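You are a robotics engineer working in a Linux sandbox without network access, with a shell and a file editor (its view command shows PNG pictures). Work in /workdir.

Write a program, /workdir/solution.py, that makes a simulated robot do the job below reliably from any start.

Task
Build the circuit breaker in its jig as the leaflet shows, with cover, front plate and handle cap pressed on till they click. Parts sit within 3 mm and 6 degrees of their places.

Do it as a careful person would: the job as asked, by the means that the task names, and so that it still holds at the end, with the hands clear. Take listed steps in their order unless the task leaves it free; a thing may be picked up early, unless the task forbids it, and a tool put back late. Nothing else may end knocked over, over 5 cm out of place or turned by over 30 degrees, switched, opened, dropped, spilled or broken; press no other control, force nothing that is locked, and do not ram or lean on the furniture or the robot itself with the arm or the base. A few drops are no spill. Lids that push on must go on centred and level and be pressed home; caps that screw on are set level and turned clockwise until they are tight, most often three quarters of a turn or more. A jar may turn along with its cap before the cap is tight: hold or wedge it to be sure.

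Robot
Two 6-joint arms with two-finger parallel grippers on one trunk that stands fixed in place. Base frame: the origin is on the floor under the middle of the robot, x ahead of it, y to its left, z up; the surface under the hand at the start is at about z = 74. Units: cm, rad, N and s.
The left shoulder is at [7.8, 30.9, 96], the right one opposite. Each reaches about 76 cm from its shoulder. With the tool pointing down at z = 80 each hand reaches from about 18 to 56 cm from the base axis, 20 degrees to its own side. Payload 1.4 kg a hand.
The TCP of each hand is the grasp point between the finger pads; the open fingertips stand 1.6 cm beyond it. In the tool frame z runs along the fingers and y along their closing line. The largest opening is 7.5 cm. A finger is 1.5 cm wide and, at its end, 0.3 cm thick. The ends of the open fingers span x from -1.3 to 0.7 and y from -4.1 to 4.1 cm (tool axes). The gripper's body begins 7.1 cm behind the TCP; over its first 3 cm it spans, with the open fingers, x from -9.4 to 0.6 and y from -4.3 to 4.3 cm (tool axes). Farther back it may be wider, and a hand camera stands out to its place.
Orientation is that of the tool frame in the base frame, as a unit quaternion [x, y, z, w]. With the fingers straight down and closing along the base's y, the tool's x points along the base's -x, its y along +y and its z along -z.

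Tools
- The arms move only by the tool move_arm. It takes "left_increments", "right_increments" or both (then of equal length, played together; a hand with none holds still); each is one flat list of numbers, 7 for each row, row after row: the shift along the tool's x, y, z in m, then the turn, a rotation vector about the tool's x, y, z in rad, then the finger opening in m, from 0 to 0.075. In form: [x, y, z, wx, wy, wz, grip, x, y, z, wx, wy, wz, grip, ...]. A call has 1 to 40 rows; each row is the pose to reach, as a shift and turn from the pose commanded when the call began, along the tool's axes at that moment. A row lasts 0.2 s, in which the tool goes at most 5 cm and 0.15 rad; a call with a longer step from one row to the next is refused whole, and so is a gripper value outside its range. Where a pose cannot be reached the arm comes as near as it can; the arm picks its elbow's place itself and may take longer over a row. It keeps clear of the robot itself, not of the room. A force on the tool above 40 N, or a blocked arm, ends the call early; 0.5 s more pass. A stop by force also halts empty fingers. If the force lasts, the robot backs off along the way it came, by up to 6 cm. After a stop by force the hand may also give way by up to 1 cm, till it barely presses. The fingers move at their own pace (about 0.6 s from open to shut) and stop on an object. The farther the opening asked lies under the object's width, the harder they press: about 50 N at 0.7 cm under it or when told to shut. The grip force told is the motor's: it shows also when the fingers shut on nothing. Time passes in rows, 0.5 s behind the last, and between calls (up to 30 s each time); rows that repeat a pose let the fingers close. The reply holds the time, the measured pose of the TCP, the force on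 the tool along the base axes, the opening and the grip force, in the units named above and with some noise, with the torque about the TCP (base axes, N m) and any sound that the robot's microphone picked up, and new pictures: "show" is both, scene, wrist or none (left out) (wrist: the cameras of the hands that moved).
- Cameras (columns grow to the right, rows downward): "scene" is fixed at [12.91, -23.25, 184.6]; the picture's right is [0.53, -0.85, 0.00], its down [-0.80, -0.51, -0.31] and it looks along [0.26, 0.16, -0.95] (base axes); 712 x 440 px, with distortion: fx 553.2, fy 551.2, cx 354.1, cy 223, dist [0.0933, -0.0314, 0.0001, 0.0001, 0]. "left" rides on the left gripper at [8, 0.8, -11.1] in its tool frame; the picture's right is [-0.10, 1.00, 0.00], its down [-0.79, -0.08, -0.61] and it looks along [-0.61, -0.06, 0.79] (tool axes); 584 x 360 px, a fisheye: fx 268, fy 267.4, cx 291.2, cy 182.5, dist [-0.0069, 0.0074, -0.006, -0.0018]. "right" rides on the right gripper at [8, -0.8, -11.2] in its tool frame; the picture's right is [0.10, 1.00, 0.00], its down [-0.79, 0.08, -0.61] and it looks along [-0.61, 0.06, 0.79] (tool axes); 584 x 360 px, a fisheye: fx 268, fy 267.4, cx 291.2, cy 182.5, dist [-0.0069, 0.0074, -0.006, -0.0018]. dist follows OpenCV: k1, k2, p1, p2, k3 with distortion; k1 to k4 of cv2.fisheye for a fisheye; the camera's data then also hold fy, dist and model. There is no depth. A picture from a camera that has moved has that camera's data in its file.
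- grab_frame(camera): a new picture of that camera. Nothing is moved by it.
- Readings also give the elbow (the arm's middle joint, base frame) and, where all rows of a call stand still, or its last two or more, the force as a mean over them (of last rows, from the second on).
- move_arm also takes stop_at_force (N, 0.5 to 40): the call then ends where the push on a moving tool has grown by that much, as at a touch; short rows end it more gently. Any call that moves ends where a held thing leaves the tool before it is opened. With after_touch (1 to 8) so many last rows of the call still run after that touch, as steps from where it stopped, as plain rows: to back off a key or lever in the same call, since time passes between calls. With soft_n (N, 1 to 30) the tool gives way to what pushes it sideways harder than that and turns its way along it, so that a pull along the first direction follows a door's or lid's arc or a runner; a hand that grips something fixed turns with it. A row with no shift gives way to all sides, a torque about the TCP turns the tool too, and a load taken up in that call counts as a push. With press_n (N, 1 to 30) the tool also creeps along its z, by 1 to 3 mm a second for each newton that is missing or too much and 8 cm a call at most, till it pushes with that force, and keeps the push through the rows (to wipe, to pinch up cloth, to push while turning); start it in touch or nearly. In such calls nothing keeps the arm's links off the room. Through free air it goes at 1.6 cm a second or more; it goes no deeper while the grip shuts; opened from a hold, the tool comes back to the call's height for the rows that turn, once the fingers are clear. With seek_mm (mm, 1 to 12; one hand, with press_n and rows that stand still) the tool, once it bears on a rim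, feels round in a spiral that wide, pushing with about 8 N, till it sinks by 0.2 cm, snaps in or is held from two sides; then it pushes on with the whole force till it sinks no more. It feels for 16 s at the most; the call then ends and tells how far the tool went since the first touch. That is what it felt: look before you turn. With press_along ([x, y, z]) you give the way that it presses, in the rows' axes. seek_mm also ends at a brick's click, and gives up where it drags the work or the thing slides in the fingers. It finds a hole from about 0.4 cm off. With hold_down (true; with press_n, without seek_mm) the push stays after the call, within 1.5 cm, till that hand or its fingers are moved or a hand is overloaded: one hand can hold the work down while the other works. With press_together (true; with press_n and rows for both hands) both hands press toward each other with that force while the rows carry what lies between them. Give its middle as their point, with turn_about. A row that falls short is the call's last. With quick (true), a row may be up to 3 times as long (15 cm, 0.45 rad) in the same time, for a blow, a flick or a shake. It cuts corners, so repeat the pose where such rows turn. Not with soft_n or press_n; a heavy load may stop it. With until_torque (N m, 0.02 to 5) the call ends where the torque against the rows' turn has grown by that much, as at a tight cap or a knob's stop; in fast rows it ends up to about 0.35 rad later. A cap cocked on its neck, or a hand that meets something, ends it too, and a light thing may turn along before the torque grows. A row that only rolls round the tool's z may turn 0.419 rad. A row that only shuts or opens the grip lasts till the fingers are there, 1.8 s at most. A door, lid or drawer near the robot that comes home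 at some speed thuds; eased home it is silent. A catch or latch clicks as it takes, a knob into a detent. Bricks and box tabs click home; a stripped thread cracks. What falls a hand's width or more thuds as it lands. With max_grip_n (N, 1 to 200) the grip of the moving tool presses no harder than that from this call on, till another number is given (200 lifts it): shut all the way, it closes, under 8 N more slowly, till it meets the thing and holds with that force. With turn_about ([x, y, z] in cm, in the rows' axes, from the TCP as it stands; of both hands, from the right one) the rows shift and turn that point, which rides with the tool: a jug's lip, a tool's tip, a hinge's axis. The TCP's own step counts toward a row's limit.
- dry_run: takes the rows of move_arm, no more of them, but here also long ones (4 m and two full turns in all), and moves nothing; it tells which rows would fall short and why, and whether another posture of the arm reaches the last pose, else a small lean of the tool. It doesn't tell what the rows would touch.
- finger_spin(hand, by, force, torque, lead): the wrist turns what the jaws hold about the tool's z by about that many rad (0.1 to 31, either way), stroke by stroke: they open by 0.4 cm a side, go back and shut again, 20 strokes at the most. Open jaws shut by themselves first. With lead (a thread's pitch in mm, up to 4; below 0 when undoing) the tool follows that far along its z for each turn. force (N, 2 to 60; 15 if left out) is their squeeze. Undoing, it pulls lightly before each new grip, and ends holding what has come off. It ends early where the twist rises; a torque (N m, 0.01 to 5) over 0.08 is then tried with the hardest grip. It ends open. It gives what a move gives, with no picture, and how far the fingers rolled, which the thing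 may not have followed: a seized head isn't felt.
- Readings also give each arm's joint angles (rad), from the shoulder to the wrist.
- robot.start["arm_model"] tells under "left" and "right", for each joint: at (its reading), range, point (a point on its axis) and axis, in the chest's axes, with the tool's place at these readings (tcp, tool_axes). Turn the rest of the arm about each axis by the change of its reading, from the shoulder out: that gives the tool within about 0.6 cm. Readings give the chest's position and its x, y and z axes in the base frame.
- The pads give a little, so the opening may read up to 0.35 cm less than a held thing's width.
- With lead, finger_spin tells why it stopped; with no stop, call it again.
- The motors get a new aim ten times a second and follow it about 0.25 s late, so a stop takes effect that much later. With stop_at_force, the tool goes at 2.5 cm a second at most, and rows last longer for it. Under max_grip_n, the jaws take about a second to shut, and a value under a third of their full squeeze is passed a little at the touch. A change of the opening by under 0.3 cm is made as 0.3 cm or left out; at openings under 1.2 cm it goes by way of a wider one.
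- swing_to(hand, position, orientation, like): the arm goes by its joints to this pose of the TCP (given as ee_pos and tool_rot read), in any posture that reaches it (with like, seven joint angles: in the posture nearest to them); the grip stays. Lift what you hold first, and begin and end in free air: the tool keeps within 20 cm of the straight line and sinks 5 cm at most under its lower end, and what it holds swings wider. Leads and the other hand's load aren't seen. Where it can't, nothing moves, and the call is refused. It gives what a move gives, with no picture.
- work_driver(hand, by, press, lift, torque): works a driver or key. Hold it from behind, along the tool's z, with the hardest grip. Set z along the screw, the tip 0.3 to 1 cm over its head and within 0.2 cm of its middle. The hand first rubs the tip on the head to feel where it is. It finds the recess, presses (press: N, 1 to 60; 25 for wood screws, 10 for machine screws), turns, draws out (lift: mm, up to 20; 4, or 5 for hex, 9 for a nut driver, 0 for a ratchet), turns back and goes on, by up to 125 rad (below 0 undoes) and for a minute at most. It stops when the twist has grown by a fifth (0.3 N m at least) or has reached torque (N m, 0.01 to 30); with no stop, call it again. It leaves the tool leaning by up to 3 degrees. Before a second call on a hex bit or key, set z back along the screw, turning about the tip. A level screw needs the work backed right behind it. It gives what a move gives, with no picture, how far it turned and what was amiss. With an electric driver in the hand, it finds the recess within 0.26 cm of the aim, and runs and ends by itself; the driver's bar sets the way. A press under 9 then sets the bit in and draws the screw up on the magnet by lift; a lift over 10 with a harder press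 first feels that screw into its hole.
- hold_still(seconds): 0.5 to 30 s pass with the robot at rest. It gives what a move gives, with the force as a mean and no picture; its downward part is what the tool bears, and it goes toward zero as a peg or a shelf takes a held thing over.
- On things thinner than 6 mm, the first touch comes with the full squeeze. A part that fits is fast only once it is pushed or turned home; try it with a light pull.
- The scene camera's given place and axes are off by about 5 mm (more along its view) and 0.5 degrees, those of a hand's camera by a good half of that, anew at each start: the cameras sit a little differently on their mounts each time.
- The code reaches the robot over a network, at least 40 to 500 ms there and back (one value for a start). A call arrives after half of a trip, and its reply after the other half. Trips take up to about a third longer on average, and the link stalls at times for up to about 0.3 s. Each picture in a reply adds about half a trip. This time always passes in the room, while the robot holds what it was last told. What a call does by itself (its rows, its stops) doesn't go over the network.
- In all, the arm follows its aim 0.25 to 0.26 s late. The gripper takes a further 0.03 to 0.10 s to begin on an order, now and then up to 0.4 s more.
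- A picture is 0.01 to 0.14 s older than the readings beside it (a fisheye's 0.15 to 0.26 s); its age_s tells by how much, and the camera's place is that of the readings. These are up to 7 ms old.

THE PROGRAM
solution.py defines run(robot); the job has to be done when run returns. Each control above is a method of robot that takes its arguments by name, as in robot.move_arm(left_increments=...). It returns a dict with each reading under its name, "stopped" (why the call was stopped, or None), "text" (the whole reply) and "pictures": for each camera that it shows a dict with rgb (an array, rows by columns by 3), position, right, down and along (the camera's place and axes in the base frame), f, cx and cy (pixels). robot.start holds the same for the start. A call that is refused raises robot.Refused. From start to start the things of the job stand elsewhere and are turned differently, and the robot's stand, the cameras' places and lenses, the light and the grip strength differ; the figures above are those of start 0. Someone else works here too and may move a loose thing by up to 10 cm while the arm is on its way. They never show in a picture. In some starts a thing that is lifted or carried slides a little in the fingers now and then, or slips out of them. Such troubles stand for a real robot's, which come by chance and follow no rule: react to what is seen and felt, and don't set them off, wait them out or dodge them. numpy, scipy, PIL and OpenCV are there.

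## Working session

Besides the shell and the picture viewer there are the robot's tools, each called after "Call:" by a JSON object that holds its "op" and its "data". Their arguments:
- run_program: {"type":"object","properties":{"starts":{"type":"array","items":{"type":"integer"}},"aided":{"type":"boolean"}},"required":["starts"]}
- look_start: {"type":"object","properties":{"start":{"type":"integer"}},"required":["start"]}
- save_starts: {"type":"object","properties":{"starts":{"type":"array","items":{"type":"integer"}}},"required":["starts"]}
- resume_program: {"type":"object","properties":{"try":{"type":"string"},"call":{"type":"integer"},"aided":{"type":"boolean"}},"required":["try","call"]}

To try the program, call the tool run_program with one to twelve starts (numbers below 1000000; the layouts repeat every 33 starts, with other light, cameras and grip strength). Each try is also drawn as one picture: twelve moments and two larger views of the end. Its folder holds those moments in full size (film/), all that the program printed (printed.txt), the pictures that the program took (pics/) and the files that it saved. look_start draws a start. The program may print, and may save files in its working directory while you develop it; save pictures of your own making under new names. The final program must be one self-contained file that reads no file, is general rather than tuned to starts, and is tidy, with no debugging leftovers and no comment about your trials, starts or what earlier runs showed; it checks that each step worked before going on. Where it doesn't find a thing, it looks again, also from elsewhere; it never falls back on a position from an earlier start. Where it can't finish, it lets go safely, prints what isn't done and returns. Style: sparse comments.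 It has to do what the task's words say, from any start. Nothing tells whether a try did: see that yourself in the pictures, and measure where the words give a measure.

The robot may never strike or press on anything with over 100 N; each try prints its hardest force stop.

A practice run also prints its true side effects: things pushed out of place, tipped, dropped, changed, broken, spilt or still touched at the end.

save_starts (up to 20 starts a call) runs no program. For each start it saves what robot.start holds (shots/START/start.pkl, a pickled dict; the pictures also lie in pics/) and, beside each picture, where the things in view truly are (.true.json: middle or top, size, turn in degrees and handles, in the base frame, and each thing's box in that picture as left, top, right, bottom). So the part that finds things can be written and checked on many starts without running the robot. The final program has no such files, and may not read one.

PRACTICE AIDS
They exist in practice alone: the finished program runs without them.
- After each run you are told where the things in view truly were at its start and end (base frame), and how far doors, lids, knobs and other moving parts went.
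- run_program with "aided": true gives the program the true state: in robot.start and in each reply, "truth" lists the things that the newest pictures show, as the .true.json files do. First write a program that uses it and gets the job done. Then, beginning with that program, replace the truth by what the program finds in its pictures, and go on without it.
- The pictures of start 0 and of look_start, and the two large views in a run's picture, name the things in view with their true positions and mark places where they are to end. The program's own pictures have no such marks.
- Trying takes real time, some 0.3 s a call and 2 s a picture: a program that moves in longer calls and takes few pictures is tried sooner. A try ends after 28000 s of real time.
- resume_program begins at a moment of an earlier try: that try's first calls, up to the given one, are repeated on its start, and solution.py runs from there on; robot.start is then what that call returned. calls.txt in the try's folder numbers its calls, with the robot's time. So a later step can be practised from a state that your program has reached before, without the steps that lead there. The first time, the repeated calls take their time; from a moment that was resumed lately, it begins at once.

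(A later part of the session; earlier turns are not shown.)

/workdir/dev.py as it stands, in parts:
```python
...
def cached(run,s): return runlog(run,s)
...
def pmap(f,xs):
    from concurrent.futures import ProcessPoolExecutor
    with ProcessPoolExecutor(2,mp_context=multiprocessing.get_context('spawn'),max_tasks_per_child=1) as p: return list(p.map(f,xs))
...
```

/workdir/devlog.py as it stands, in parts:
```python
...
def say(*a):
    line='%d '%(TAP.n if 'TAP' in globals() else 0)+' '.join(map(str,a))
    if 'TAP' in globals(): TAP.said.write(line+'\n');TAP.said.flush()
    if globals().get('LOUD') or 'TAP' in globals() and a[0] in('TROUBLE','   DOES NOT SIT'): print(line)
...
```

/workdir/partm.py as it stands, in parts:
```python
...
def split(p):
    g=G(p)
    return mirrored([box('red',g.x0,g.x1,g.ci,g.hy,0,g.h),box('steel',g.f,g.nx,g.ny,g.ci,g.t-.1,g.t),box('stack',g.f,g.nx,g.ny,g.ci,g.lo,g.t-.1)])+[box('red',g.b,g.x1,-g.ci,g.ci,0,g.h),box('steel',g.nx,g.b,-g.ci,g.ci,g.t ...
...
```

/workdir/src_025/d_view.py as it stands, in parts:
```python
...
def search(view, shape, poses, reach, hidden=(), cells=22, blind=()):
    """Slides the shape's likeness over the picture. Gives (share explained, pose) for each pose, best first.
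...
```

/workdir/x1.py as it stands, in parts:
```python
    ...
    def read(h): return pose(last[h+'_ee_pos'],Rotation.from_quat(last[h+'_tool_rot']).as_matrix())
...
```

```bash
cd /workdir && cat src/h_world.py src/g_relief.py
```

```text
# ---------------------------------------------------------------- what stands where

ERRORS = np.r_[[0.05] * 6, [0.02] * 4, [1] * 3, [0.01] * 3, [0.04] * 3, [0.003] * 3]
STANDING = (0.3, 0.3, 0.12, 0.006, 0.006, 0.08)


@functools.lru_cache(40)
def hand(opening, paint='finger'):
    return Shape(finger_solids(opening, paint) + PALM)


class Thing:
    """A thing on the table, or one whose place is given in a host (the jig or the rack).

    sure: of its way round. home: whether it sits in its host as it should; None while that is not known.
    """

    home = True

    def __init__(self, kind, local, host=None, sure=False):
        self.kind, self.local, self.seat, self.host, self.sure = kind, local, local, host, sure or kind.twins is None

    @property
    def place(self):
        return self.host.place @ self.local if self.host else self.local

    @property
    def middle(self):
        return apply(self.place, self.kind.shape.centre)


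class Sighting:
    """A thing's place as one picture gives it, with the weight that this has for the calibration."""

    def __init__(self, view, thing, fit):
        self.arm, self.q, self.thing, self.back = view.arm, view.q, thing, inv(fit.place) @ view.place
        self.back[:3, 3] += (self.back[:3, 3] - fit.focus) * swell(thing.kind, apply(fit.place, fit.focus) - view.place[:3, 3])
        blur = np.linalg.inv(fit.info + np.diag([1, 1, 1, 25, 25, 25]))
        self.pull = blur @ fit.pull
        tool = adjoint(inv(fit.place) @ view.tool) * np.r_[[0.05] * 3, [0.002] * 3]
        size = thing.kind.shape.radius
        depth = np.r_[self.back[:3, 3] * max(0.03 / size, 0.011 * (thing.kind in SWELL)), 0, 0, 0]
        own = np.diag(np.r_[[0.02] * 3, [0.03 / size] * 3] ** 2)
        self.white = np.linalg.cholesky(np.linalg.inv(blur + tool @ tool.T + np.outer(depth, depth) + own)).T


def nudged(places, step):
    moved = shifted(places, (step[0], step[1], 0))
    moved[..., :3, :3] = rot(EZ * step[2]) @ places[..., :3, :3]
    return moved


class World:
    """The things on the table and the errors of the arms, both worked out from the hands' pictures."""

    def __init__(self, robot):
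        self.arms = [Arm(robot, 'left'), Arm(robot, 'right')]
        self.things, self.sightings, self.doubts, self.inland = [], [], [], None

    def all(self, kind):
        return [t for t in self.things if t.kind is kind]

    @property
    def jig(self):
        return self.all(JIG)[0]

    def other(self, arm):
        return self.arms[arm is self.arms[0]]

    def nearest_arms(self, point):
        return sorted(self.arms, key=lambda arm: norm(point - arm.chain.base))

    def loose(self):
        return [t for t in self.things if t.kind in ORDER and not t.host]

    def occupant(self, kind, seat):
        middle = apply(self.jig.place @ seat, kind.shape.centre)
        return next((t for t in self.all(kind) if t.host is self.jig and t.home and norm(t.middle - middle) < 1), None)

    def scene(self, view, skip=()):
        shapes = [(t.kind.shape, t.place) for t in self.things if t not in skip]
        shapes += [(t.kind.shape, view.tool @ t.place) for t in [view.held] if t and t not in skip]
        return shapes + view.beside + [(hand(round(view.opening, 1)), view.tool)]

    def case(self, view):
        """The scene with the jig first, and the cover as a piece of it once that is on."""
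        covers = [t for t in self.all(COVER) if t.host and t.home]
        return [(CLOSED if covers else JIG.shape, self.jig.place)] + self.scene(view, [self.jig, *covers])

    def relief(self, skip=()):
        return Relief([(STAND if t.kind is LEAFLET else t.kind.shape, t.place, 0.1 if t.kind is JIG or t.host else 0.3)
                       for t in self.things if t not in skip])

    def fit(self, view, thing, spread=STANDING, reaches=(4, 3, 2, 2), guess=None):
        shapes = [(thing.kind.shape, thing.place)] + self.scene(view, [thing])
        return Fit(view, shapes, spread, reaches, guess=guess)

    def move(self, thing, place):
        """Gives a thing a new place; its sightings so far keep the old one."""
        old = Thing(thing.kind, thing.place)
        for sighting in self.sightings:
            if sighting.thing is thing:
                sighting.thing = old
        thing.local = inv(thing.host.place) @ place if thing.host else place

    def solve(self, rounds=2):
        things = list({id(s.thing): s.thing for s in self.sightings}.values())
        size = 44 + 3 * len(things)
        stiff = np.r_[1 / ERRORS ** 2, 1 / ERRORS ** 2, np.full(size - 44, 0.01)]
        for _ in range(rounds):
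            a, b = np.diag(stiff), -stiff * np.r_[self.arms[0].errors, self.arms[1].errors, np.zeros(size - 44)]
            for first, arm in zip((0, 22), self.arms):
                mine = [s for s in self.sightings if s.arm is arm]
                if not mine:
                    continue
                q, back, pull, white, places = map(np.array, zip(*[(s.q, s.back, s.pull, s.white, s.thing.place) for s in mine]))
                loads, columns = arm.chain.loads(q), 44 + 3 * np.array([things.index(s.thing) for s in mine])

                def misses(errors, at):
                    eyes = arm.true(q, errors, loads) @ twist(errors[16:]) @ arm.mount
                    return np.einsum('nij,nj->ni', white, untwist(back @ inv(eyes) @ at) - pull)

                miss, slope = misses(arm.errors, places), np.zeros((len(mine), 6, size))
                for i, step in enumerate(np.eye(22) * 1e-5):
                    slope[:, :, first + i] = (misses(arm.errors + step, places) - miss) * 1e5
                for i, step in enumerate(np.eye(3) * 1e-5):
                    slope[np.arange(len(mine)), :, columns + i] = (misses(arm.errors, nudged(places, step)) - miss) * 1e5
                weight = (1 + (miss ** 2).sum(1) / 12) ** -0.5
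                slope, miss = (slope * weight[:, None, None]).reshape(-1, size), (miss * weight[:, None]).ravel()
                a, b = a + slope.T @ slope, b - slope.T @ miss
            step = np.linalg.solve(a, b)
            for first, arm in zip((0, 22), self.arms):
                arm.errors = arm.errors + step[first:first + 22]
            for thing, move in zip(things, step[44:].reshape(-1, 3)):
                thing.local = nudged(thing.local, move)

    # ------------------------------------------------------------ moving about

    def travel(self, arm, goal, grip=None, speed=4.0):
        self.park(self.other(arm))
        self.drive(arm, goal, grip, speed)

    def drive(self, arm, goal, grip=None, speed=4.0):
        for _ in range(3):
            path = route(arm, goal, self.relief())
            arm.follow(path, speed, grip)
            if min(norm((arm.tool - t)[:3, 3]) for t in (goal, arm.true(path[-1]))) < 2.5:
                return
        raise OutOfReach('the %s hand does not get where it should' % arm.side, goal[:3, 3])

    def park(self, arm):
        outward = 60 * np.sign(arm.chain.base[1])
        if abs(np.degrees(arm.q[0]) - outward) > 10:
            self.drive(arm, shifted(turn(EZ, outward) @ shifted(DOWN, (30, 0, 0)), (*arm.chain.base[:2], 98)))

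    def viewpoint(self, arm, target, far, roll=0, lean=0, bearing=0):
        """A pose from which the hand's camera has a clear sight of the target."""
        relief, (x, y, _) = self.relief(), target - arm.chain.base
        for back, more in itertools.product((0, 5, 10), (0, 10, -10, 20, -20, 30, 40)):
            t = turn(EZ, np.degrees(np.arctan2(y, x)) + bearing) @ turn(EY, -lean - more) @ DOWN @ turn(EZ, roll)
            t = shifted(t, target - apply(t, arm.mount[:3, 3] + (far + back) * np.array([-0.31, 0, 0.95])))
            if arm.room(t) > 0.1 and relief.air(arm, t) > 2.5:
                return t

    def look(self, arm, target, far, roll=0, lean=0, bearing=0):
        goal = self.viewpoint(arm, np.array(target, float), far, roll, lean, bearing)
        if goal is None:
            return []
        self.park(self.other(arm))
        with contextlib.suppress(OutOfReach):
            self.drive(arm, goal)
        if not arm.held and arm.grip < 4 and self.relief().gap(arm.tool, OPEN) > 1:
            arm.set_grip(OPEN)
        return [arm.picture()]


# ---------------------------------------------------------------- free room

def lattice(x0, x1, y0, y1, z0, z1, step):
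    ticks = [np.linspace(a, b, int((b - a) / step + 0.9) + 1) for a, b in ((x0, x1), (y0, y1), (z0, z1))]
    points = np.array(list(itertools.product(*ticks)))
    return points[((points == (x0, y0, z0)) | (points == (x1, y1, z1))).any(1)]


FINGER_POINTS = np.array([(x, y, z) for z in np.r_[1.63:0:-0.2, -0.1:-1.5:-0.3, -2:-6.2:-0.7] for near, far, inner, outer in [finger_at(z)]
                          for x in np.linspace(far - 0.2, near, int((near - far) / 0.3) + 2) for y in (inner, outer)])
HAND_POINTS = np.vstack([lattice(-9.4, 0.8, -4.6, 4.6, -10, -7, 1.6), lattice(6.3, 9.7, -2.4, 2.4, -13.5, -10, 1.6),
                         lattice(0.8, 6.3, -1, 1, -12, -10.5, 1.6), lattice(-8.5, 0, -4.5, 4.5, -26, -12, 2.5)])
TRUNK = [v for _, v in [box('black', 0, 16.3, -43, 43, 0, 87)] + mirrored([peg('black', (6, 30, 0), 9, 101)])]


def finger_points(opening):
    half = FINGER_POINTS + np.multiply.outer(opening, EY / 2)[..., None, :]
    return np.concatenate([half, half * (1, -1, 1)], -2)


class Relief:
    """The height of whatever stands over each spot of the table, each thing grown by its margin."""

    CELL, CORNER, SIZE = 0.1, np.array([0.0, -90.0]), (1100, 1800)

    def __init__(self, things):
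        self.fine = np.full(self.SIZE, TABLE, np.float32)
        solids = [(v, 0) for v in TRUNK] + [(apply(place, v) + EZ * margin * (margin > self.CELL), margin)
                                            for shape, place, margin in things for v in shape.solids]
        for v, margin in sorted(solids, key=lambda s: s[0][:, 2].max()):
            hull = cv2.convexHull(((v[:, :2] - self.CORNER)[:, ::-1] * 16 / self.CELL).astype(np.int32))
            cv2.fillConvexPoly(self.fine, hull, float(v[:, 2].max()), shift=4)
            if margin >= self.CELL:
                cv2.polylines(self.fine, [hull], True, float(v[:, 2].max()), int(2 * margin / self.CELL), shift=4)
        self.wide = cv2.dilate(self.fine, np.ones((21, 21), np.uint8))

    def over(self, points, heights):
        cells = np.rint((points[..., :2] - self.CORNER) / self.CELL).astype(int)
        row, column = np.clip(cells[..., 0], 0, self.SIZE[0] - 1), np.clip(cells[..., 1], 0, self.SIZE[1] - 1)
        return (points[..., 2] - heights[row, column]).min(-1)

    def gap(self, tools, opening):
        """How far the hand could sink from each of these poses."""
        if tools.ndim > 2 and len(tools) > 100:
            return np.concatenate([self.gap(tools[k:k + 100], opening[k:k + 100] if np.ndim(opening) else opening)
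                                   for k in range(0, len(tools), 100)])
        return np.minimum(self.over(apply(tools, finger_points(opening)), self.fine),
                          self.over(apply(tools, HAND_POINTS), self.wide) - 0.6)

    def holding(self, tools, width):
        """The same for fingers that hold a part and have to let go of it."""
        return np.minimum(self.gap(tools, np.maximum(width - 0.2, 0)), self.gap(tools, width + 0.5))

    def air(self, arm, tools):
        """The same, with a wide berth and with what the hand holds."""
        points = [HAND_POINTS, finger_points(max(arm.opening, arm.grip))[::5]]
        if arm.held:
            points.append(apply(arm.held.place, arm.held.kind.shape.marks[::4]))
        return self.over(apply(tools, np.vstack(points)), self.wide)

    def headroom(self, arm, tool):
        """How far over a pose a stroke has to begin."""
        return max(0.5 - self.air(arm, np.array([tool, arm.true(arm.aim(tool) - RUN_UP * (1, 0, 0, 0, 1, 1))])).min(), 1.5)


def route(arm, goal, relief):
    """A path of joint readings to a pose: up, across and down; drawn in on the way where need be."""
    start, chain = arm.tool, arm.chain
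    for least, drawn_in, rise in itertools.product((-0.1, -9), (False, True), (0, 1.5, 3, 5, 7, 10, 13, 17)):
        level = max(start[2, 3], goal[2, 3]) + rise
        for low in (True, False):
            tops = [shifted(t, EZ * (rise if low else level - t[2, 3])) for t in (start, goal)]
            stops = [arm.aim(t) for t in tops]
            if drawn_in:
                stops[1:1] = [chain.inverse(shifted(turn(EZ, np.degrees(q[0])) @ shifted(DOWN, (28, 0, 0)),
                                                    (*chain.base[:2], 100))) for q in stops]
            across = np.vstack([np.linspace(a, b, int(np.abs(a - b).max() * 40) + 2) for a, b in zip(stops, stops[1:])])
            if chain.room(across).min() > least and relief.air(arm, arm.true(chain.within(across))).min() > 1.5:
                return chain.within(np.vstack([arm.line(start, tops[0]), across, arm.line(tops[1], goal)]))
    raise OutOfReach('no free way for the %s hand' % arm.side)
```

```bash
cd /workdir && cat src/f_arm.py
```

```text
# ---------------------------------------------------------------- an arm

SLIDING = np.array([5, 12, 4, 5, 5, 6]) / 1000  # how far a moving joint trails its command
DOWNWARD = np.array([-1, 1, 1, -1, -1, -1])  # the way that each joint turns at the end of a downward stroke
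LEAD, RUN_UP = SLIDING * DOWNWARD, np.array([25, 25, 30, 40, 25, 25]) / 1000 * DOWNWARD
STIFFNESS = np.array([80, 80, 80, 10, 10, 10])  # N m a rad
OPEN, FIRM = 7.5, (20, 29, 36)


class Arm:
    """One arm. Its errors: joint offsets (6), sag (4), place of its base (6) and of its camera (6)."""

    def __init__(self, robot, side):
        self.robot, self.side, self.chain = robot, side, Chain(robot.start, side)
        self.errors, self.trim, self.grip = np.zeros(22), np.zeros(3), OPEN
        self.held, self.latest, self.clicked, self.arrived = None, None, False, True
        self.note(robot.start)
        self.command = self.reading
        self.told_mount = self.mount = inv(self.reading) @ View(robot.start['pictures'][side]).told

    def note(self, reply):
        self.reading = pose(reply[self.side + '_ee_pos'], Rotation.from_quat(reply[self.side + '_tool_rot']).as_matrix())
        self.q, self.opening = self.chain.inverse(self.reading), reply[self.side + '_opening']
        self.force = np.array(reply[self.side + '_wrist_force'])

    def stand(self, errors):
        return pose(self.chain.base) @ twist(errors[10:16]) @ pose(-self.chain.base)

    def true(self, q, errors=None, loads=None):
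        errors = self.errors if errors is None else errors
        loads = self.chain.loads(q) if loads is None else loads
        return self.stand(errors) @ self.chain.forward(q + errors[:6] + loads * np.r_[0, errors[6:10], 0])

    def aim(self, t):
        """The joint readings at which the tool truly is at t."""
        q = bent = self.chain.inverse(inv(self.stand(self.errors)) @ t) - self.errors[:6]
        for _ in range(2):
            q = bent - self.chain.loads(q) * np.r_[0, self.errors[6:10], 0]
        return q

    def room(self, t):
        return self.chain.room(self.aim(t))

    @property
    def tool(self):
        return self.true(self.q)

    @property
    def eye(self):
        return twist(self.errors[16:]) @ self.mount

    def picture(self):
        view = View(self.robot.grab_frame(camera=self.side)['pictures'][self.side])
        view.arm, view.opening, view.held, view.beside = self, self.opening, self.held, []
        view.q = self.chain.inverse(view.told @ inv(self.told_mount))
        self.locate(view)
        self.latest = view
        return view

    def locate(self, view):
        view.tool = self.true(view.q)
        view.place = view.tool @ self.eye

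    def play(self, path, grip=None):
        """Commands these joint angles, one a row."""
        self.grip = self.grip if grip is None else float(np.clip(grip, 0, OPEN))
        path = np.vstack([self.chain.inverse(self.command), self.chain.within(path)])
        pieces = (self.lengths(path) / 4.3).astype(int) + 1
        poses = self.chain.forward(np.vstack([np.linspace(a, b, n + 1)[1:] for a, b, n in zip(path, path[1:], pieces)]))
        for part in np.array_split(poses, (len(poses) + 39) // 40):
            rows = np.c_[untwist(inv(self.command) @ part), np.full(len(part), self.grip)] / (100, 100, 100, 1, 1, 1, 100)
            try:
                reply = self.robot.move_arm(**{self.side + '_increments': rows.ravel().tolist()})
            except self.robot.Refused as refusal:
                raise Trouble('a move was refused: %s' % refusal)
            self.note(reply)
            self.clicked |= any(sound in str(reply.get('heard')) for sound in ('snap', 'click'))
            if 'heard' in reply or reply['stopped']:
                say('   HEARD', reply.get('heard'), reply['stopped'])
            short = re.search(r'out of reach.*?row (\d+)', reply['text'])
            if short:
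                say('   SHORT', reply['text'][short.start():][:150].split('\n')[0])
            self.command = part[int(short[1]) - 1 if short else -1]
            if reply['stopped']:
                self.command, self.trim = self.reading, np.zeros(3)
            self.arrived = not (short or reply['stopped'])
            if not self.arrived:
                break
        if self.held and (self.opening < self.held.width / 2 or 'left the tool' in str(reply['stopped'])):
            kind, self.held = self.held.kind, None
            raise Trouble('the %s slipped out of the fingers' % kind.name, self.tool[:3, 3])

    def follow(self, path, speed, grip=None):
        """Runs along a path of joint readings, leading each joint by its friction."""
        lead, last, rows = np.zeros(6), self.q, []
        for q in self.timed(path, speed):
            moving = np.abs(q - last) > 0.0015
            lead, last = np.where(moving, np.sign(q - last) * SLIDING, lead), np.where(moving, q, last)
            rows.append(q + lead)
        self.play(np.array(rows + rows[-1:]), grip)

    def lengths(self, path):
        t = self.chain.forward(path)
        steps = untwist(inv(t[:-1]) @ t[1:])
        return np.maximum(np.linalg.norm(steps[:, :3], axis=1), np.linalg.norm(steps[:, 3:], axis=1) * 30)

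    def timed(self, path, speed):
        """Rows along a finely given path, easing in and out; speed in cm a row."""
        along = np.r_[0, np.cumsum(self.lengths(path) + 1e-9)]
        count = int(along[-1] / speed) + 1
        pace = np.r_[0.3, 0.65, np.ones(count - 1), 0.65, 0.3] if count > 1 else np.ones(1)
        marks = np.cumsum(pace) / pace.sum() * along[-1]
        return np.stack([np.interp(marks, along, joint) for joint in path.T], 1)

    def line(self, a, b):
        shift, swing = b[:3, 3] - a[:3, 3], rotvec(b[:3, :3] @ a[:3, :3].T)
        shares = np.linspace(0, 1, int(norm(shift) + 20 * norm(swing)) + 2)
        return self.aim(np.array([pose(a[:3, 3] + s * shift, rot(s * swing) @ a[:3, :3]) for s in shares]))

    def slide(self, t, speed=2.0):
        self.follow(self.line(self.tool, t), speed)

    def descent(self, t, length):
        return self.aim(np.array([shifted(t, EZ * h) for h in np.r_[np.linspace(length, 0, int(length / 0.4) + 2), 0]]))

    def stroke(self, t, length):
        """Comes down to a pose from that far above it, each joint from the same side every time."""
        down = self.descent(t, length)
        up = self.line(self.tool, shifted(self.tool, EZ * max(t[2, 3] + length - self.tool[2, 3], 0)))
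        way = self.timed(np.vstack([up, np.linspace(up[-1], down[0] - RUN_UP, 20)]), 1.8)
        self.play(np.vstack([way, down[0] - np.outer((1, 0.65, 0.3), RUN_UP), down]) + LEAD)

    def lower(self, t, length):
        self.play(self.descent(t, length)[1:] + LEAD)

    def learn(self, across, down=0.0):
        """Takes shares of how far the last stroke has missed as an error in what is believed to be commanded."""
        meant = self.chain.forward(self.chain.inverse(self.command) - LEAD)
        miss = np.clip(self.reading[:3, 3] - meant[:3, 3], (-1.2, -1.2, -0.45), 1.2)
        if self.arrived:
            trim = np.clip(self.trim + miss * (across, across, down), -0.8, 0.8)
            self.command = shifted(self.command, trim - self.trim) @ pose(r=rot(untwist(inv(meant) @ self.reading)[3:] * down / 4))
            self.trim = trim
        return miss

    def rehearse(self, t):
        for _ in range(3):
            self.stroke(t, 1.2)
            miss, self.trim = self.learn(0.7, 0.9), np.zeros(3)
            say('   rehearsed', miss)
            if norm(miss[:2]) < 0.35 and abs(miss[2]) < 0.44:
                break

    def press(self, point, forces):
        """Pushes straight down at a point, harder each time till it clicks: each joint's spring is loaded with its share."""
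        q = self.q + self.errors[:6]
        pivots = np.vstack([self.chain.base, self.chain.joints(q)])[[0, 1, 2, 3, 4, 4]]
        levers = (self.chain.axes(q) * np.cross(apply(inv(self.stand(self.errors)), point) - pivots, -EZ)).sum(1) / 100
        start, load, gain = self.q + LEAD, 3, 1
        for force in forces:
            self.play(start + np.outer(np.r_[np.linspace(load, force * gain, 7), [force * gain] * 3], levers / STIFFNESS))
            say('   pressed', force, self.force, self.clicked)
            if self.clicked:
                break
            load, gain = force * gain, np.clip(gain * force / max(norm(self.force), 1), 0.7, 1.3)
        self.relax()

    def relax(self):
        path = np.array([self.chain.inverse(self.command), self.q])
        self.play(np.linspace(*path, int(self.lengths(path)[0] / 2.5) + 2)[1:])

        for _ in range(3):
            self.play(np.tile(self.chain.inverse(self.command), (2, 1)), opening)
            if self.arrived:
                break

    def release(self, opening):
        """Opens the fingers, but does not leave them wedged between other things."""
        self.held, shut = None, self.opening
        self.set_grip(opening)
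        if self.opening < self.grip - 0.08: say('   WEDGED', self.opening, self.grip)
        if self.opening < self.grip - 0.08:
            self.set_grip(max(self.opening - 0.3, (self.opening + shut) / 2 + 0.03))
```

```bash
cd /workdir && cat > t48.py <<'E'
import dev;dev.LOUD=False
from dev import *
import re
def job(d):
    run,s=int(d[5:8]),int(d.split('start')[1]);out=[]
    L=open(d+'/say.txt').read().split('\n')
    for i,l in enumerate(L):
        if 'slipped out' in l:
            n=int(l.split()[0]);g=[x for x in L[:i] if '   grip ' in x][-1];m=int(g.split()[0])
            log=cached(run,s)['log'];h='left' if 'left_increments' in log[n-1][1] else 'right'
            a,b=log[m-1][2],log[n-1][2]
            plan=[x for x in L[:i] if re.search(r'=\d',x) and 'MARK' not in x][-1]
            out.append('%d:%d %d %s calls+%d t+%.1f from %s to %s %s %s'%(run,s,n,l.split('the ')[1][:8],n-m,b['time_s']-a['time_s'],np.round(a[h+'_ee_pos']),np.round(b[h+'_ee_pos']),g.split('grip')[1],plan.split('] ')[-1]))
    return out
if __name__=='__main__':
    ds=[d for d in sorted(glob.glob('runs/02[0135]_*')) if 'slipped out' in open(d+'/say.txt').read()]
    for o in pmap(job,ds):
        for x in o: print(x)
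E
timeout 500 python3 t48.py | cut -c1-170
```

```text
Traceback (most recent call last):
  File "/workdir/t48.py", line 16, in <module>
    ds=[d for d in sorted(glob.glob('runs/02[0135]_*')) if 'slipped out' in open(d+'/say.txt').read()]
                                                                            ~~~~^^^^^^^^^^^^^^
FileNotFoundError: [Errno 2] No such file or directory: 'runs/020_start10/say.txt'
```

```bash
cd /workdir && sed -i "s#if 'slipped out' in open(d+'/say.txt').read()#if glob.glob(d+'/say.txt') and 'slipped out' in open(d+'/say.txt').read()#" t48.py && timeout 500 python3 t48.py | cut -c1-170
```

```text
20:14 96 splitter calls+2 t+2.7 from [40.  7. 78.] to [42.  3. 85.]  2.88 of 3.02 Ry0/0=0.7
20:14 230 trip uni calls+2 t+2.2 from [ 55. -41.  79.] to [ 55. -40.  87.]  2.93 of 2.98 Rx0/0=2.7
20:16 79 fixed co calls+2 t+2.0 from [42. -2. 78.] to [42. -4. 83.]  1.41 of 1.48 Rx10/10=1.9
20:16 136 fixed co calls+2 t+2.3 from [42. -2. 78.] to [42. -5. 84.]  1.41 of 1.48 Rx0/0=1.7
20:16 298 trip uni calls+2 t+2.9 from [ 55. -35.  77.] to [ 50. -27.  86.]  1.94 of 2.00 Ry20/20d0.8=3.5
20:22 306 trip uni calls+2 t+5.1 from [ 65. -14.  77.] to [ 51. -62.  84.]  2.90 of 3.02 Ry50/50>[ 53. -32.]=5.8
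20:32 183 fixed co calls+26 t+65.8 from [51. 10. 77.] to [62. -5. 80.]  1.92 of 2.00 Ry45/45d0.2=9.2
21:18 143 splitter calls+2 t+2.4 from [54. 32. 77.] to [54. 27. 83.]  2.88 of 3.02 Ly35/35=2.8
21:22 86 fixed co calls+10 t+25.4 from [35.  1. 78.] to [57. -1. 82.]  1.91 of 2.00 Ry35/35d0.1=5.3
21:25 81 fixed co calls+2 t+3.7 from [26. 11. 78.] to [33.  4. 84.]  1.42 of 1.48 Lx20/20=2.5
21:32 424 fixed co calls+22 t+54.7 from [42. 18. 77.] to [62. -9. 80.]  1.92 of 2.00 Ry40/40d0.2=7.9
23:29 113 fixed co calls+2 t+2.8 from [32.  8. 78.] to [35.  6. 86.]  1.42 of 1.48 Rx0/0=1.5
23:35 691 handle c calls+2 t+3.9 from [50. 11. 76.] to [40.  4. 81.]  1.34 of 1.30 Lx0/0>[40.  4.]=2.4
23:41 307 cover sl calls+2 t+1.8 from [ 36. -23.  80.] to [ 36. -23.  89.]  3.57 of 3.56 Rx0/0=1.4
23:41 321 cover sl calls+2 t+1.8 from [ 35. -23.  80.] to [ 35. -23.  90.]  3.33 of 3.36 Ry10/10=1.7
23:65 48 fixed co calls+2 t+2.4 from [39. -7. 76.] to [39. -8. 82.]  1.43 of 1.48 Rx0/0>[41.  0.]=9.5
23:65 138 fixed co calls+2 t+2.5 from [44. -1. 77.] to [50. -1. 83.]  1.92 of 2.00 Ry40/40d0.2=8.9
23:65 167 fixed co calls+2 t+2.2 from [55. 35. 77.] to [55. 32. 85.]  1.43 of 1.48 Lx0/0>[44. 14.]=11.0
25:102 65 fixed co calls+2 t+2.3 from [23.  3. 78.] to [25.  1. 84.]  1.43 of 1.48 Rx0/0=1.4
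25:103 93 fixed co calls+2 t+9.6 from [34. 10. 78.] to [52. -1. 85.]  1.40 of 1.48 Rx20/20=2.5
25:103 419 cover sl calls+2 t+3.3 from [ 38. -21.  80.] to [ 40. -18.  91.]  3.34 of 3.36 Ry10/10=1.7
25:104 230 trip uni calls+2 t+3.0 from [ 54. -22.  79.] to [ 54. -22.  88.]  2.92 of 2.98 Rx0/0=3.2
25:110 411 toggle m calls+2 t+1.8 from [ 36. -21.  78.] to [ 38. -20.  87.]  2.91 of 2.96 Ry10/10d0.1=1.0
25:111 171 splitter calls+2 t+3.0 from [52.  6. 77.] to [46.  4. 82.]  2.90 of 3.02 Ly20/20>[41.  4.]=3.9
```

```bash
cd /workdir && cat src/b_shape.py | sed -n 1,124p; sed -n 1,110p src/a_base.py | grep -n "^def \|^class \|^[A-Z_, ]* = \|^import\|^from"; cat t43.py | head -30; cat only.py
```

```text
# ---------------------------------------------------------------- shapes

PAINT = {  # colour of an upper face and of a side face, with the mat as it is given here
    'mat': ((100, 160, 130), (65, 104, 85)), 'board': ((150, 88, 63), (84, 55, 38)),
    'black': ((62, 59, 60), (27, 26, 26)), 'hole': ((52, 50, 51), (30, 29, 28)),
    'steel': ((218, 210, 213), (108, 116, 108)), 'copper': ((224, 129, 74), (85, 63, 32)),
    'red': ((232, 74, 70), (121, 34, 27)), 'brown': ((155, 97, 70), (97, 56, 30)),
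    'cream': ((243, 230, 210), (132, 125, 100)), 'white': ((250, 240, 243), (134, 134, 128)),
    'orange': ((270, 146, 86), (150, 85, 40)), 'blue': ((105, 143, 222), (19, 66, 124)),
    'navy': ((51, 93, 170), (12, 40, 88)), 'yellow': ((258, 220, 78), (140, 118, 22)),
    'grey': ((165, 162, 165), (78, 83, 91)), 'mirror': ((185, 182, 183), (83, 107, 94)),
    'slate': ((80, 76, 78), (37, 34, 31)), 'brass': ((163, 140, 76), (95, 97, 43)),
    'stack': ((110, 112, 114), (62, 62, 60)), 'paper': ((230, 214, 203), (200, 188, 176)),
    'finger': ((55, 55, 55), (50, 52, 51)),
}
PAINTS = list(PAINT)
TONES = np.array(list(PAINT.values()), np.float32)
FINGER, METALS = PAINTS.index('finger'), [PAINTS.index(paint) for paint in ('steel', 'mirror', 'brass')]


def box(paint, x0, x1, y0, y1, z0, z1):
    return paint, np.array(list(itertools.product((x0, x1), (y0, y1), (z0, z1))), float)


def patch(paint, x0, x1, y0, y1, z):
    return box(paint, x0, x1, y0, y1, z - 0.01, z + 0.01)


def peg(paint, centre, radius, length, axis=2, sides=8):
    a = (np.arange(sides) + 0.5) * 2 * np.pi / sides
    ring = [(radius * np.cos(t), radius * np.sin(t), h) for h in (0, length) for t in a]
    return paint, np.roll(np.array(ring), axis + 1, axis=1) + centre


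def mirrored(solids, axis=1):
    return solids + [(paint, v * (1 - 2 * np.eye(3)[axis])) for paint, v in solids]


def spread(solids, offsets):
    return [(paint, v + o) for o in offsets for paint, v in solids]


class Shape:
    """A thing made of painted convex solids. plain: it may show brighter or darker than its paints say."""

    def __init__(self, solids, step=0.25, plain=False):
        planes, first, paints, ends, sides, points, base = [], [], [], [], [], [], 0
        for paint, v in solids:
            faces = []
            for eq in ConvexHull(v).equations:
                if not any(np.abs(eq - f).max() < 1e-6 for f in faces):
                    faces.append(eq)
            faces = np.array(faces)
            on = np.abs(v @ faces[:, :3].T + faces[:, 3]) < 1e-6
            size = np.ptp(v, axis=0)
            thin = int(np.argmin(size))
            for i, j in itertools.combinations(range(len(v)), 2):
                shared = np.flatnonzero(on[i] & on[j])
                doubled = size[thin] < 0.05 and min(v[i, thin], v[j, thin]) < v[:, thin].mean()
                if len(shared) == 2 and not doubled and paint != 'finger':
                    ends.append((base + i, base + j))
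                    sides.append(shared + len(planes) if size[thin] >= 0.05 else (-1, -1))
            first.append(len(planes))
            planes += list(faces)
            paints += [PAINTS.index(paint)] * len(faces)
            points.append(v)
            base += len(v)
        self.solids, self.points, self.plain = points, np.vstack(points), plain
        self.planes, self.paints, counts = np.array(planes), np.array(paints), np.diff(first + [len(planes)])
        self.groups = [np.array(first)[counts == n, None] + np.arange(n) for n in np.unique(counts)]
        self.lo, self.hi = self.points.min(0), self.points.max(0)
        self.centre, self.radius = (self.lo + self.hi) / 2, norm(self.hi - self.lo) / 2
        marks = []
        for (i, j), faces in zip(ends, sides):
            n = int(norm(self.points[i] - self.points[j]) / step + 0.4)
            marks += [(i, j, *faces, (k + 0.5) / n) for k in range(n)]
        marks = np.array(marks).reshape(-1, 5)
        self.ends, self.sides, self.share = marks[:, :2].astype(int), marks[:, 2:4].astype(int), marks[:, 4:]
        a, b = self.points[self.ends[:, 0]], self.points[self.ends[:, 1]]
        self.marks = a + (b - a) * self.share
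        self.tangents = (b - a) / np.linalg.norm(b - a, axis=1, keepdims=True)

    def cast(self, origin, rays):
        """Distance to the first face along each ray (own frame), and that face."""
        gap = self.planes[:, :3] @ origin + self.planes[:, 3]
        scaled = (-self.planes[:, :3] / np.where(gap == 0, 1e-9, gap)[:, None]).astype(np.float32)
        rays = np.ascontiguousarray(rays.T, np.float32)
        nearest, face = np.full(rays.shape[1], 1e-6, np.float32), np.zeros(rays.shape[1], int)
        for group in self.groups:
            ranked = np.take_along_axis(group, np.argsort(-gap[group], 1), 1)
            count = np.maximum((gap[group] > 0).sum(1, keepdims=True), 1)
            front = np.take_along_axis(ranked, np.minimum(np.arange(count.max()), count - 1), 1).T
            back = np.take_along_axis(ranked, np.maximum(np.arange(count.min(), group.shape[1]), count), 1).T
            entering = (scaled[front.ravel()] @ rays).reshape(*front.shape, -1)  # inverse distances
            enter = entering.min(0)
            enter *= enter > (scaled[back.ravel()] @ rays).reshape(*back.shape, -1).max(0)
            i = np.flatnonzero(enter.max(0) > nearest)
            solid = enter[:, i].argmax(0)
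            nearest[i], face[i] = enter[solid, i], front[entering[:, solid, i].argmin(0), solid]
        return 1 / nearest, face


def cast(things, origin, rays):
    """Depth, paint, upward part of the normal and thing met by each ray; the mat where none is met."""
    n = len(rays)
    depth, paint, which = np.full(n, 1e4), np.zeros(n, int), np.full(n, -1)
    normal = np.tile(EZ, (n, 1))
    for k, (shape, t) in enumerate(things):
        to = apply(t, shape.centre) - origin
        near = np.flatnonzero(to @ to - np.maximum(rays @ to, 0) ** 2 < shape.radius ** 2)
        for part in np.array_split(near, len(near) // 2000 + 1) if len(near) else ():
            d, face = shape.cast(apply(inv(t), origin), rays[part] @ t[:3, :3])
            hit = d < depth[part]
            i, face = part[hit], face[hit]
            depth[i], paint[i], which[i] = d[hit], shape.paints[face], k
            normal[i] = shape.planes[face, :3] @ t[:3, :3].T
    return depth, paint, normal, which


def tone(paint, normal):
    up = np.clip(normal[:, 2:], 0, 1)
    return TONES[paint, 0] * up + TONES[paint, 1] * (1 - up)

1:import contextlib
2:import copy
3:import functools
4:import itertools
5:import re
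7:import cv2
8:import numpy as np
9:from scipy import fft
10:from scipy.spatial import ConvexHull, cKDTree
11:from scipy.spatial.transform import Rotation
13:EX, EY, EZ = np.eye(3)
14:DOWN = np.diag([-1.0, 1, -1, 1])
19:def skew(v):
23:def rot(v):
31:def rotvec(r):
39:def pose(p=(0, 0, 0), r=None):
47:def turn(axis, degrees):
51:def inv(t):
58:def apply(t, points):
65:def twist(d):
69:def untwist(t):
73:def adjoint(t):
79:def shifted(t, d):
85:def heading(t):
89:def tilt(t):
93:def wrap(degrees):
97:def norm(v):
101:class Trouble(Exception):
109:class OutOfReach(Trouble):
import dev;dev.LOUD=False
from dev import *
import re,time
SQUARES = [turn(EZ, yaw) @ turn(EX, lean) @ turn(EY, spin) @ pose(-BARRIER.shape.centre)
           for lean, spin, yaw in itertools.product(range(0, 91, 15), (0, 30, 60), range(0, 360, 15))
           if (lean > 0 or yaw < 180) and (lean < 90 or yaw < 90 and not spin)]
def find_barrier(world, views, spot, reach):
    shape, found = BARRIER.shape, []
    scenes = [(view, world.scene(view)) for view in clearest(world, views, spot + EZ * 3, shape.radius)[:4]]
    blind = [(shape, t.place) for t in world.all(BARRIER)]
    for view, scene in scenes[:3]:
        eye = view.place[:3, 3]
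        ranked = search(view, shape, pose(spot + EZ * 2.5) @ np.array(SQUARES), reach, scene, 14, blind)
        ranked.sort(key=lambda f: -f[0] * (abs(f[1][:3, 1] @ (spot - eye)) / norm(spot - eye) + 0.1))
        for (likeness, t), floor in itertools.product(ranked[:4], (0.2, 1.5)):
            ray = apply(t, shape.centre) - eye
            t = shifted(t, ray * (TABLE + floor - apply(t, shape.points)[:, 2].min()) / ray[2])
            if likeness > 0.2:
                fit = Fit(view, [(shape, t)] + scene, (1, 1, 1, 0.3, 0.3, 0.3), (14, 10, 8, 6, 4, 3, 2, 2), pose(apply(t, shape.centre)),
                          more=[s for s in scenes if s[0] is not view])
                found.append((fit.score * fit.seen, fit.score, fit.place))
    return max(found, key=lambda f: f[0], default=(0, 0, None))
CASES=[(1,55),(1,101),(2,54),(2,108),(3,55),(4,54),(4,145),(6,55),(6,100),(7,55),(7,153),(12,56),(12,101),(19,54),(19,180),(22,54),(22,134),(32,68),(32,144)]
def case(s,n):
    L=open(f'runs/022_start{s}/say.txt').read().splitlines()
    d=[l for l in L if 'DROPPED' in l and int(l.split()[0])<n][-1]
    n0=int(d.split()[0]);spot=np.array(list(map(float,d.split('[')[1].strip('] ').split())));spot[2]=74
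    log=cached(22,s)['log']
    views=[state(22,s,k)[1] for k in range(n0+1,n+1) if log[k-1][0]=='grab_frame']
    w=world_at(22,s,n0+1)

def open_steps(world):
    return [(BARRIER, seat) for seat in BARRIER.seats if not world.all(JIG) or not world.occupant(BARRIER, seat)]
_travel=World.travel;DROPS=[0]
def _drop(world,arm,goal,*a):
    if arm.held and arm.held.width<1 and norm((arm.tool[:3,3]-world.all(RACK)[0].middle)[:2])<9 and arm.tool[2,3]<84:
        DROPS[0]+=1
        if DROPS[0] in (1,3):
            rng=np.random.default_rng(int(world.jig.middle[0]*1e6)+DROPS[0])
            world.park(world.other(arm));rows=arm.timed(route(arm,goal,world.relief()),4.0);k=min(int(rng.integers(3,7) if DROPS[0]==1 else rng.integers(6,12)),len(rows)-1)
            arm.play(rows[:k-2]);arm.held=None;arm.play(rows[k-2:k+1],3.0);say('DROPPED',k,arm.tool[:3,3])
            raise Trouble('the phase barrier slipped out of the fingers',arm.tool[:3,3])
    _travel(world,arm,goal,*a)
World.travel=_drop
```

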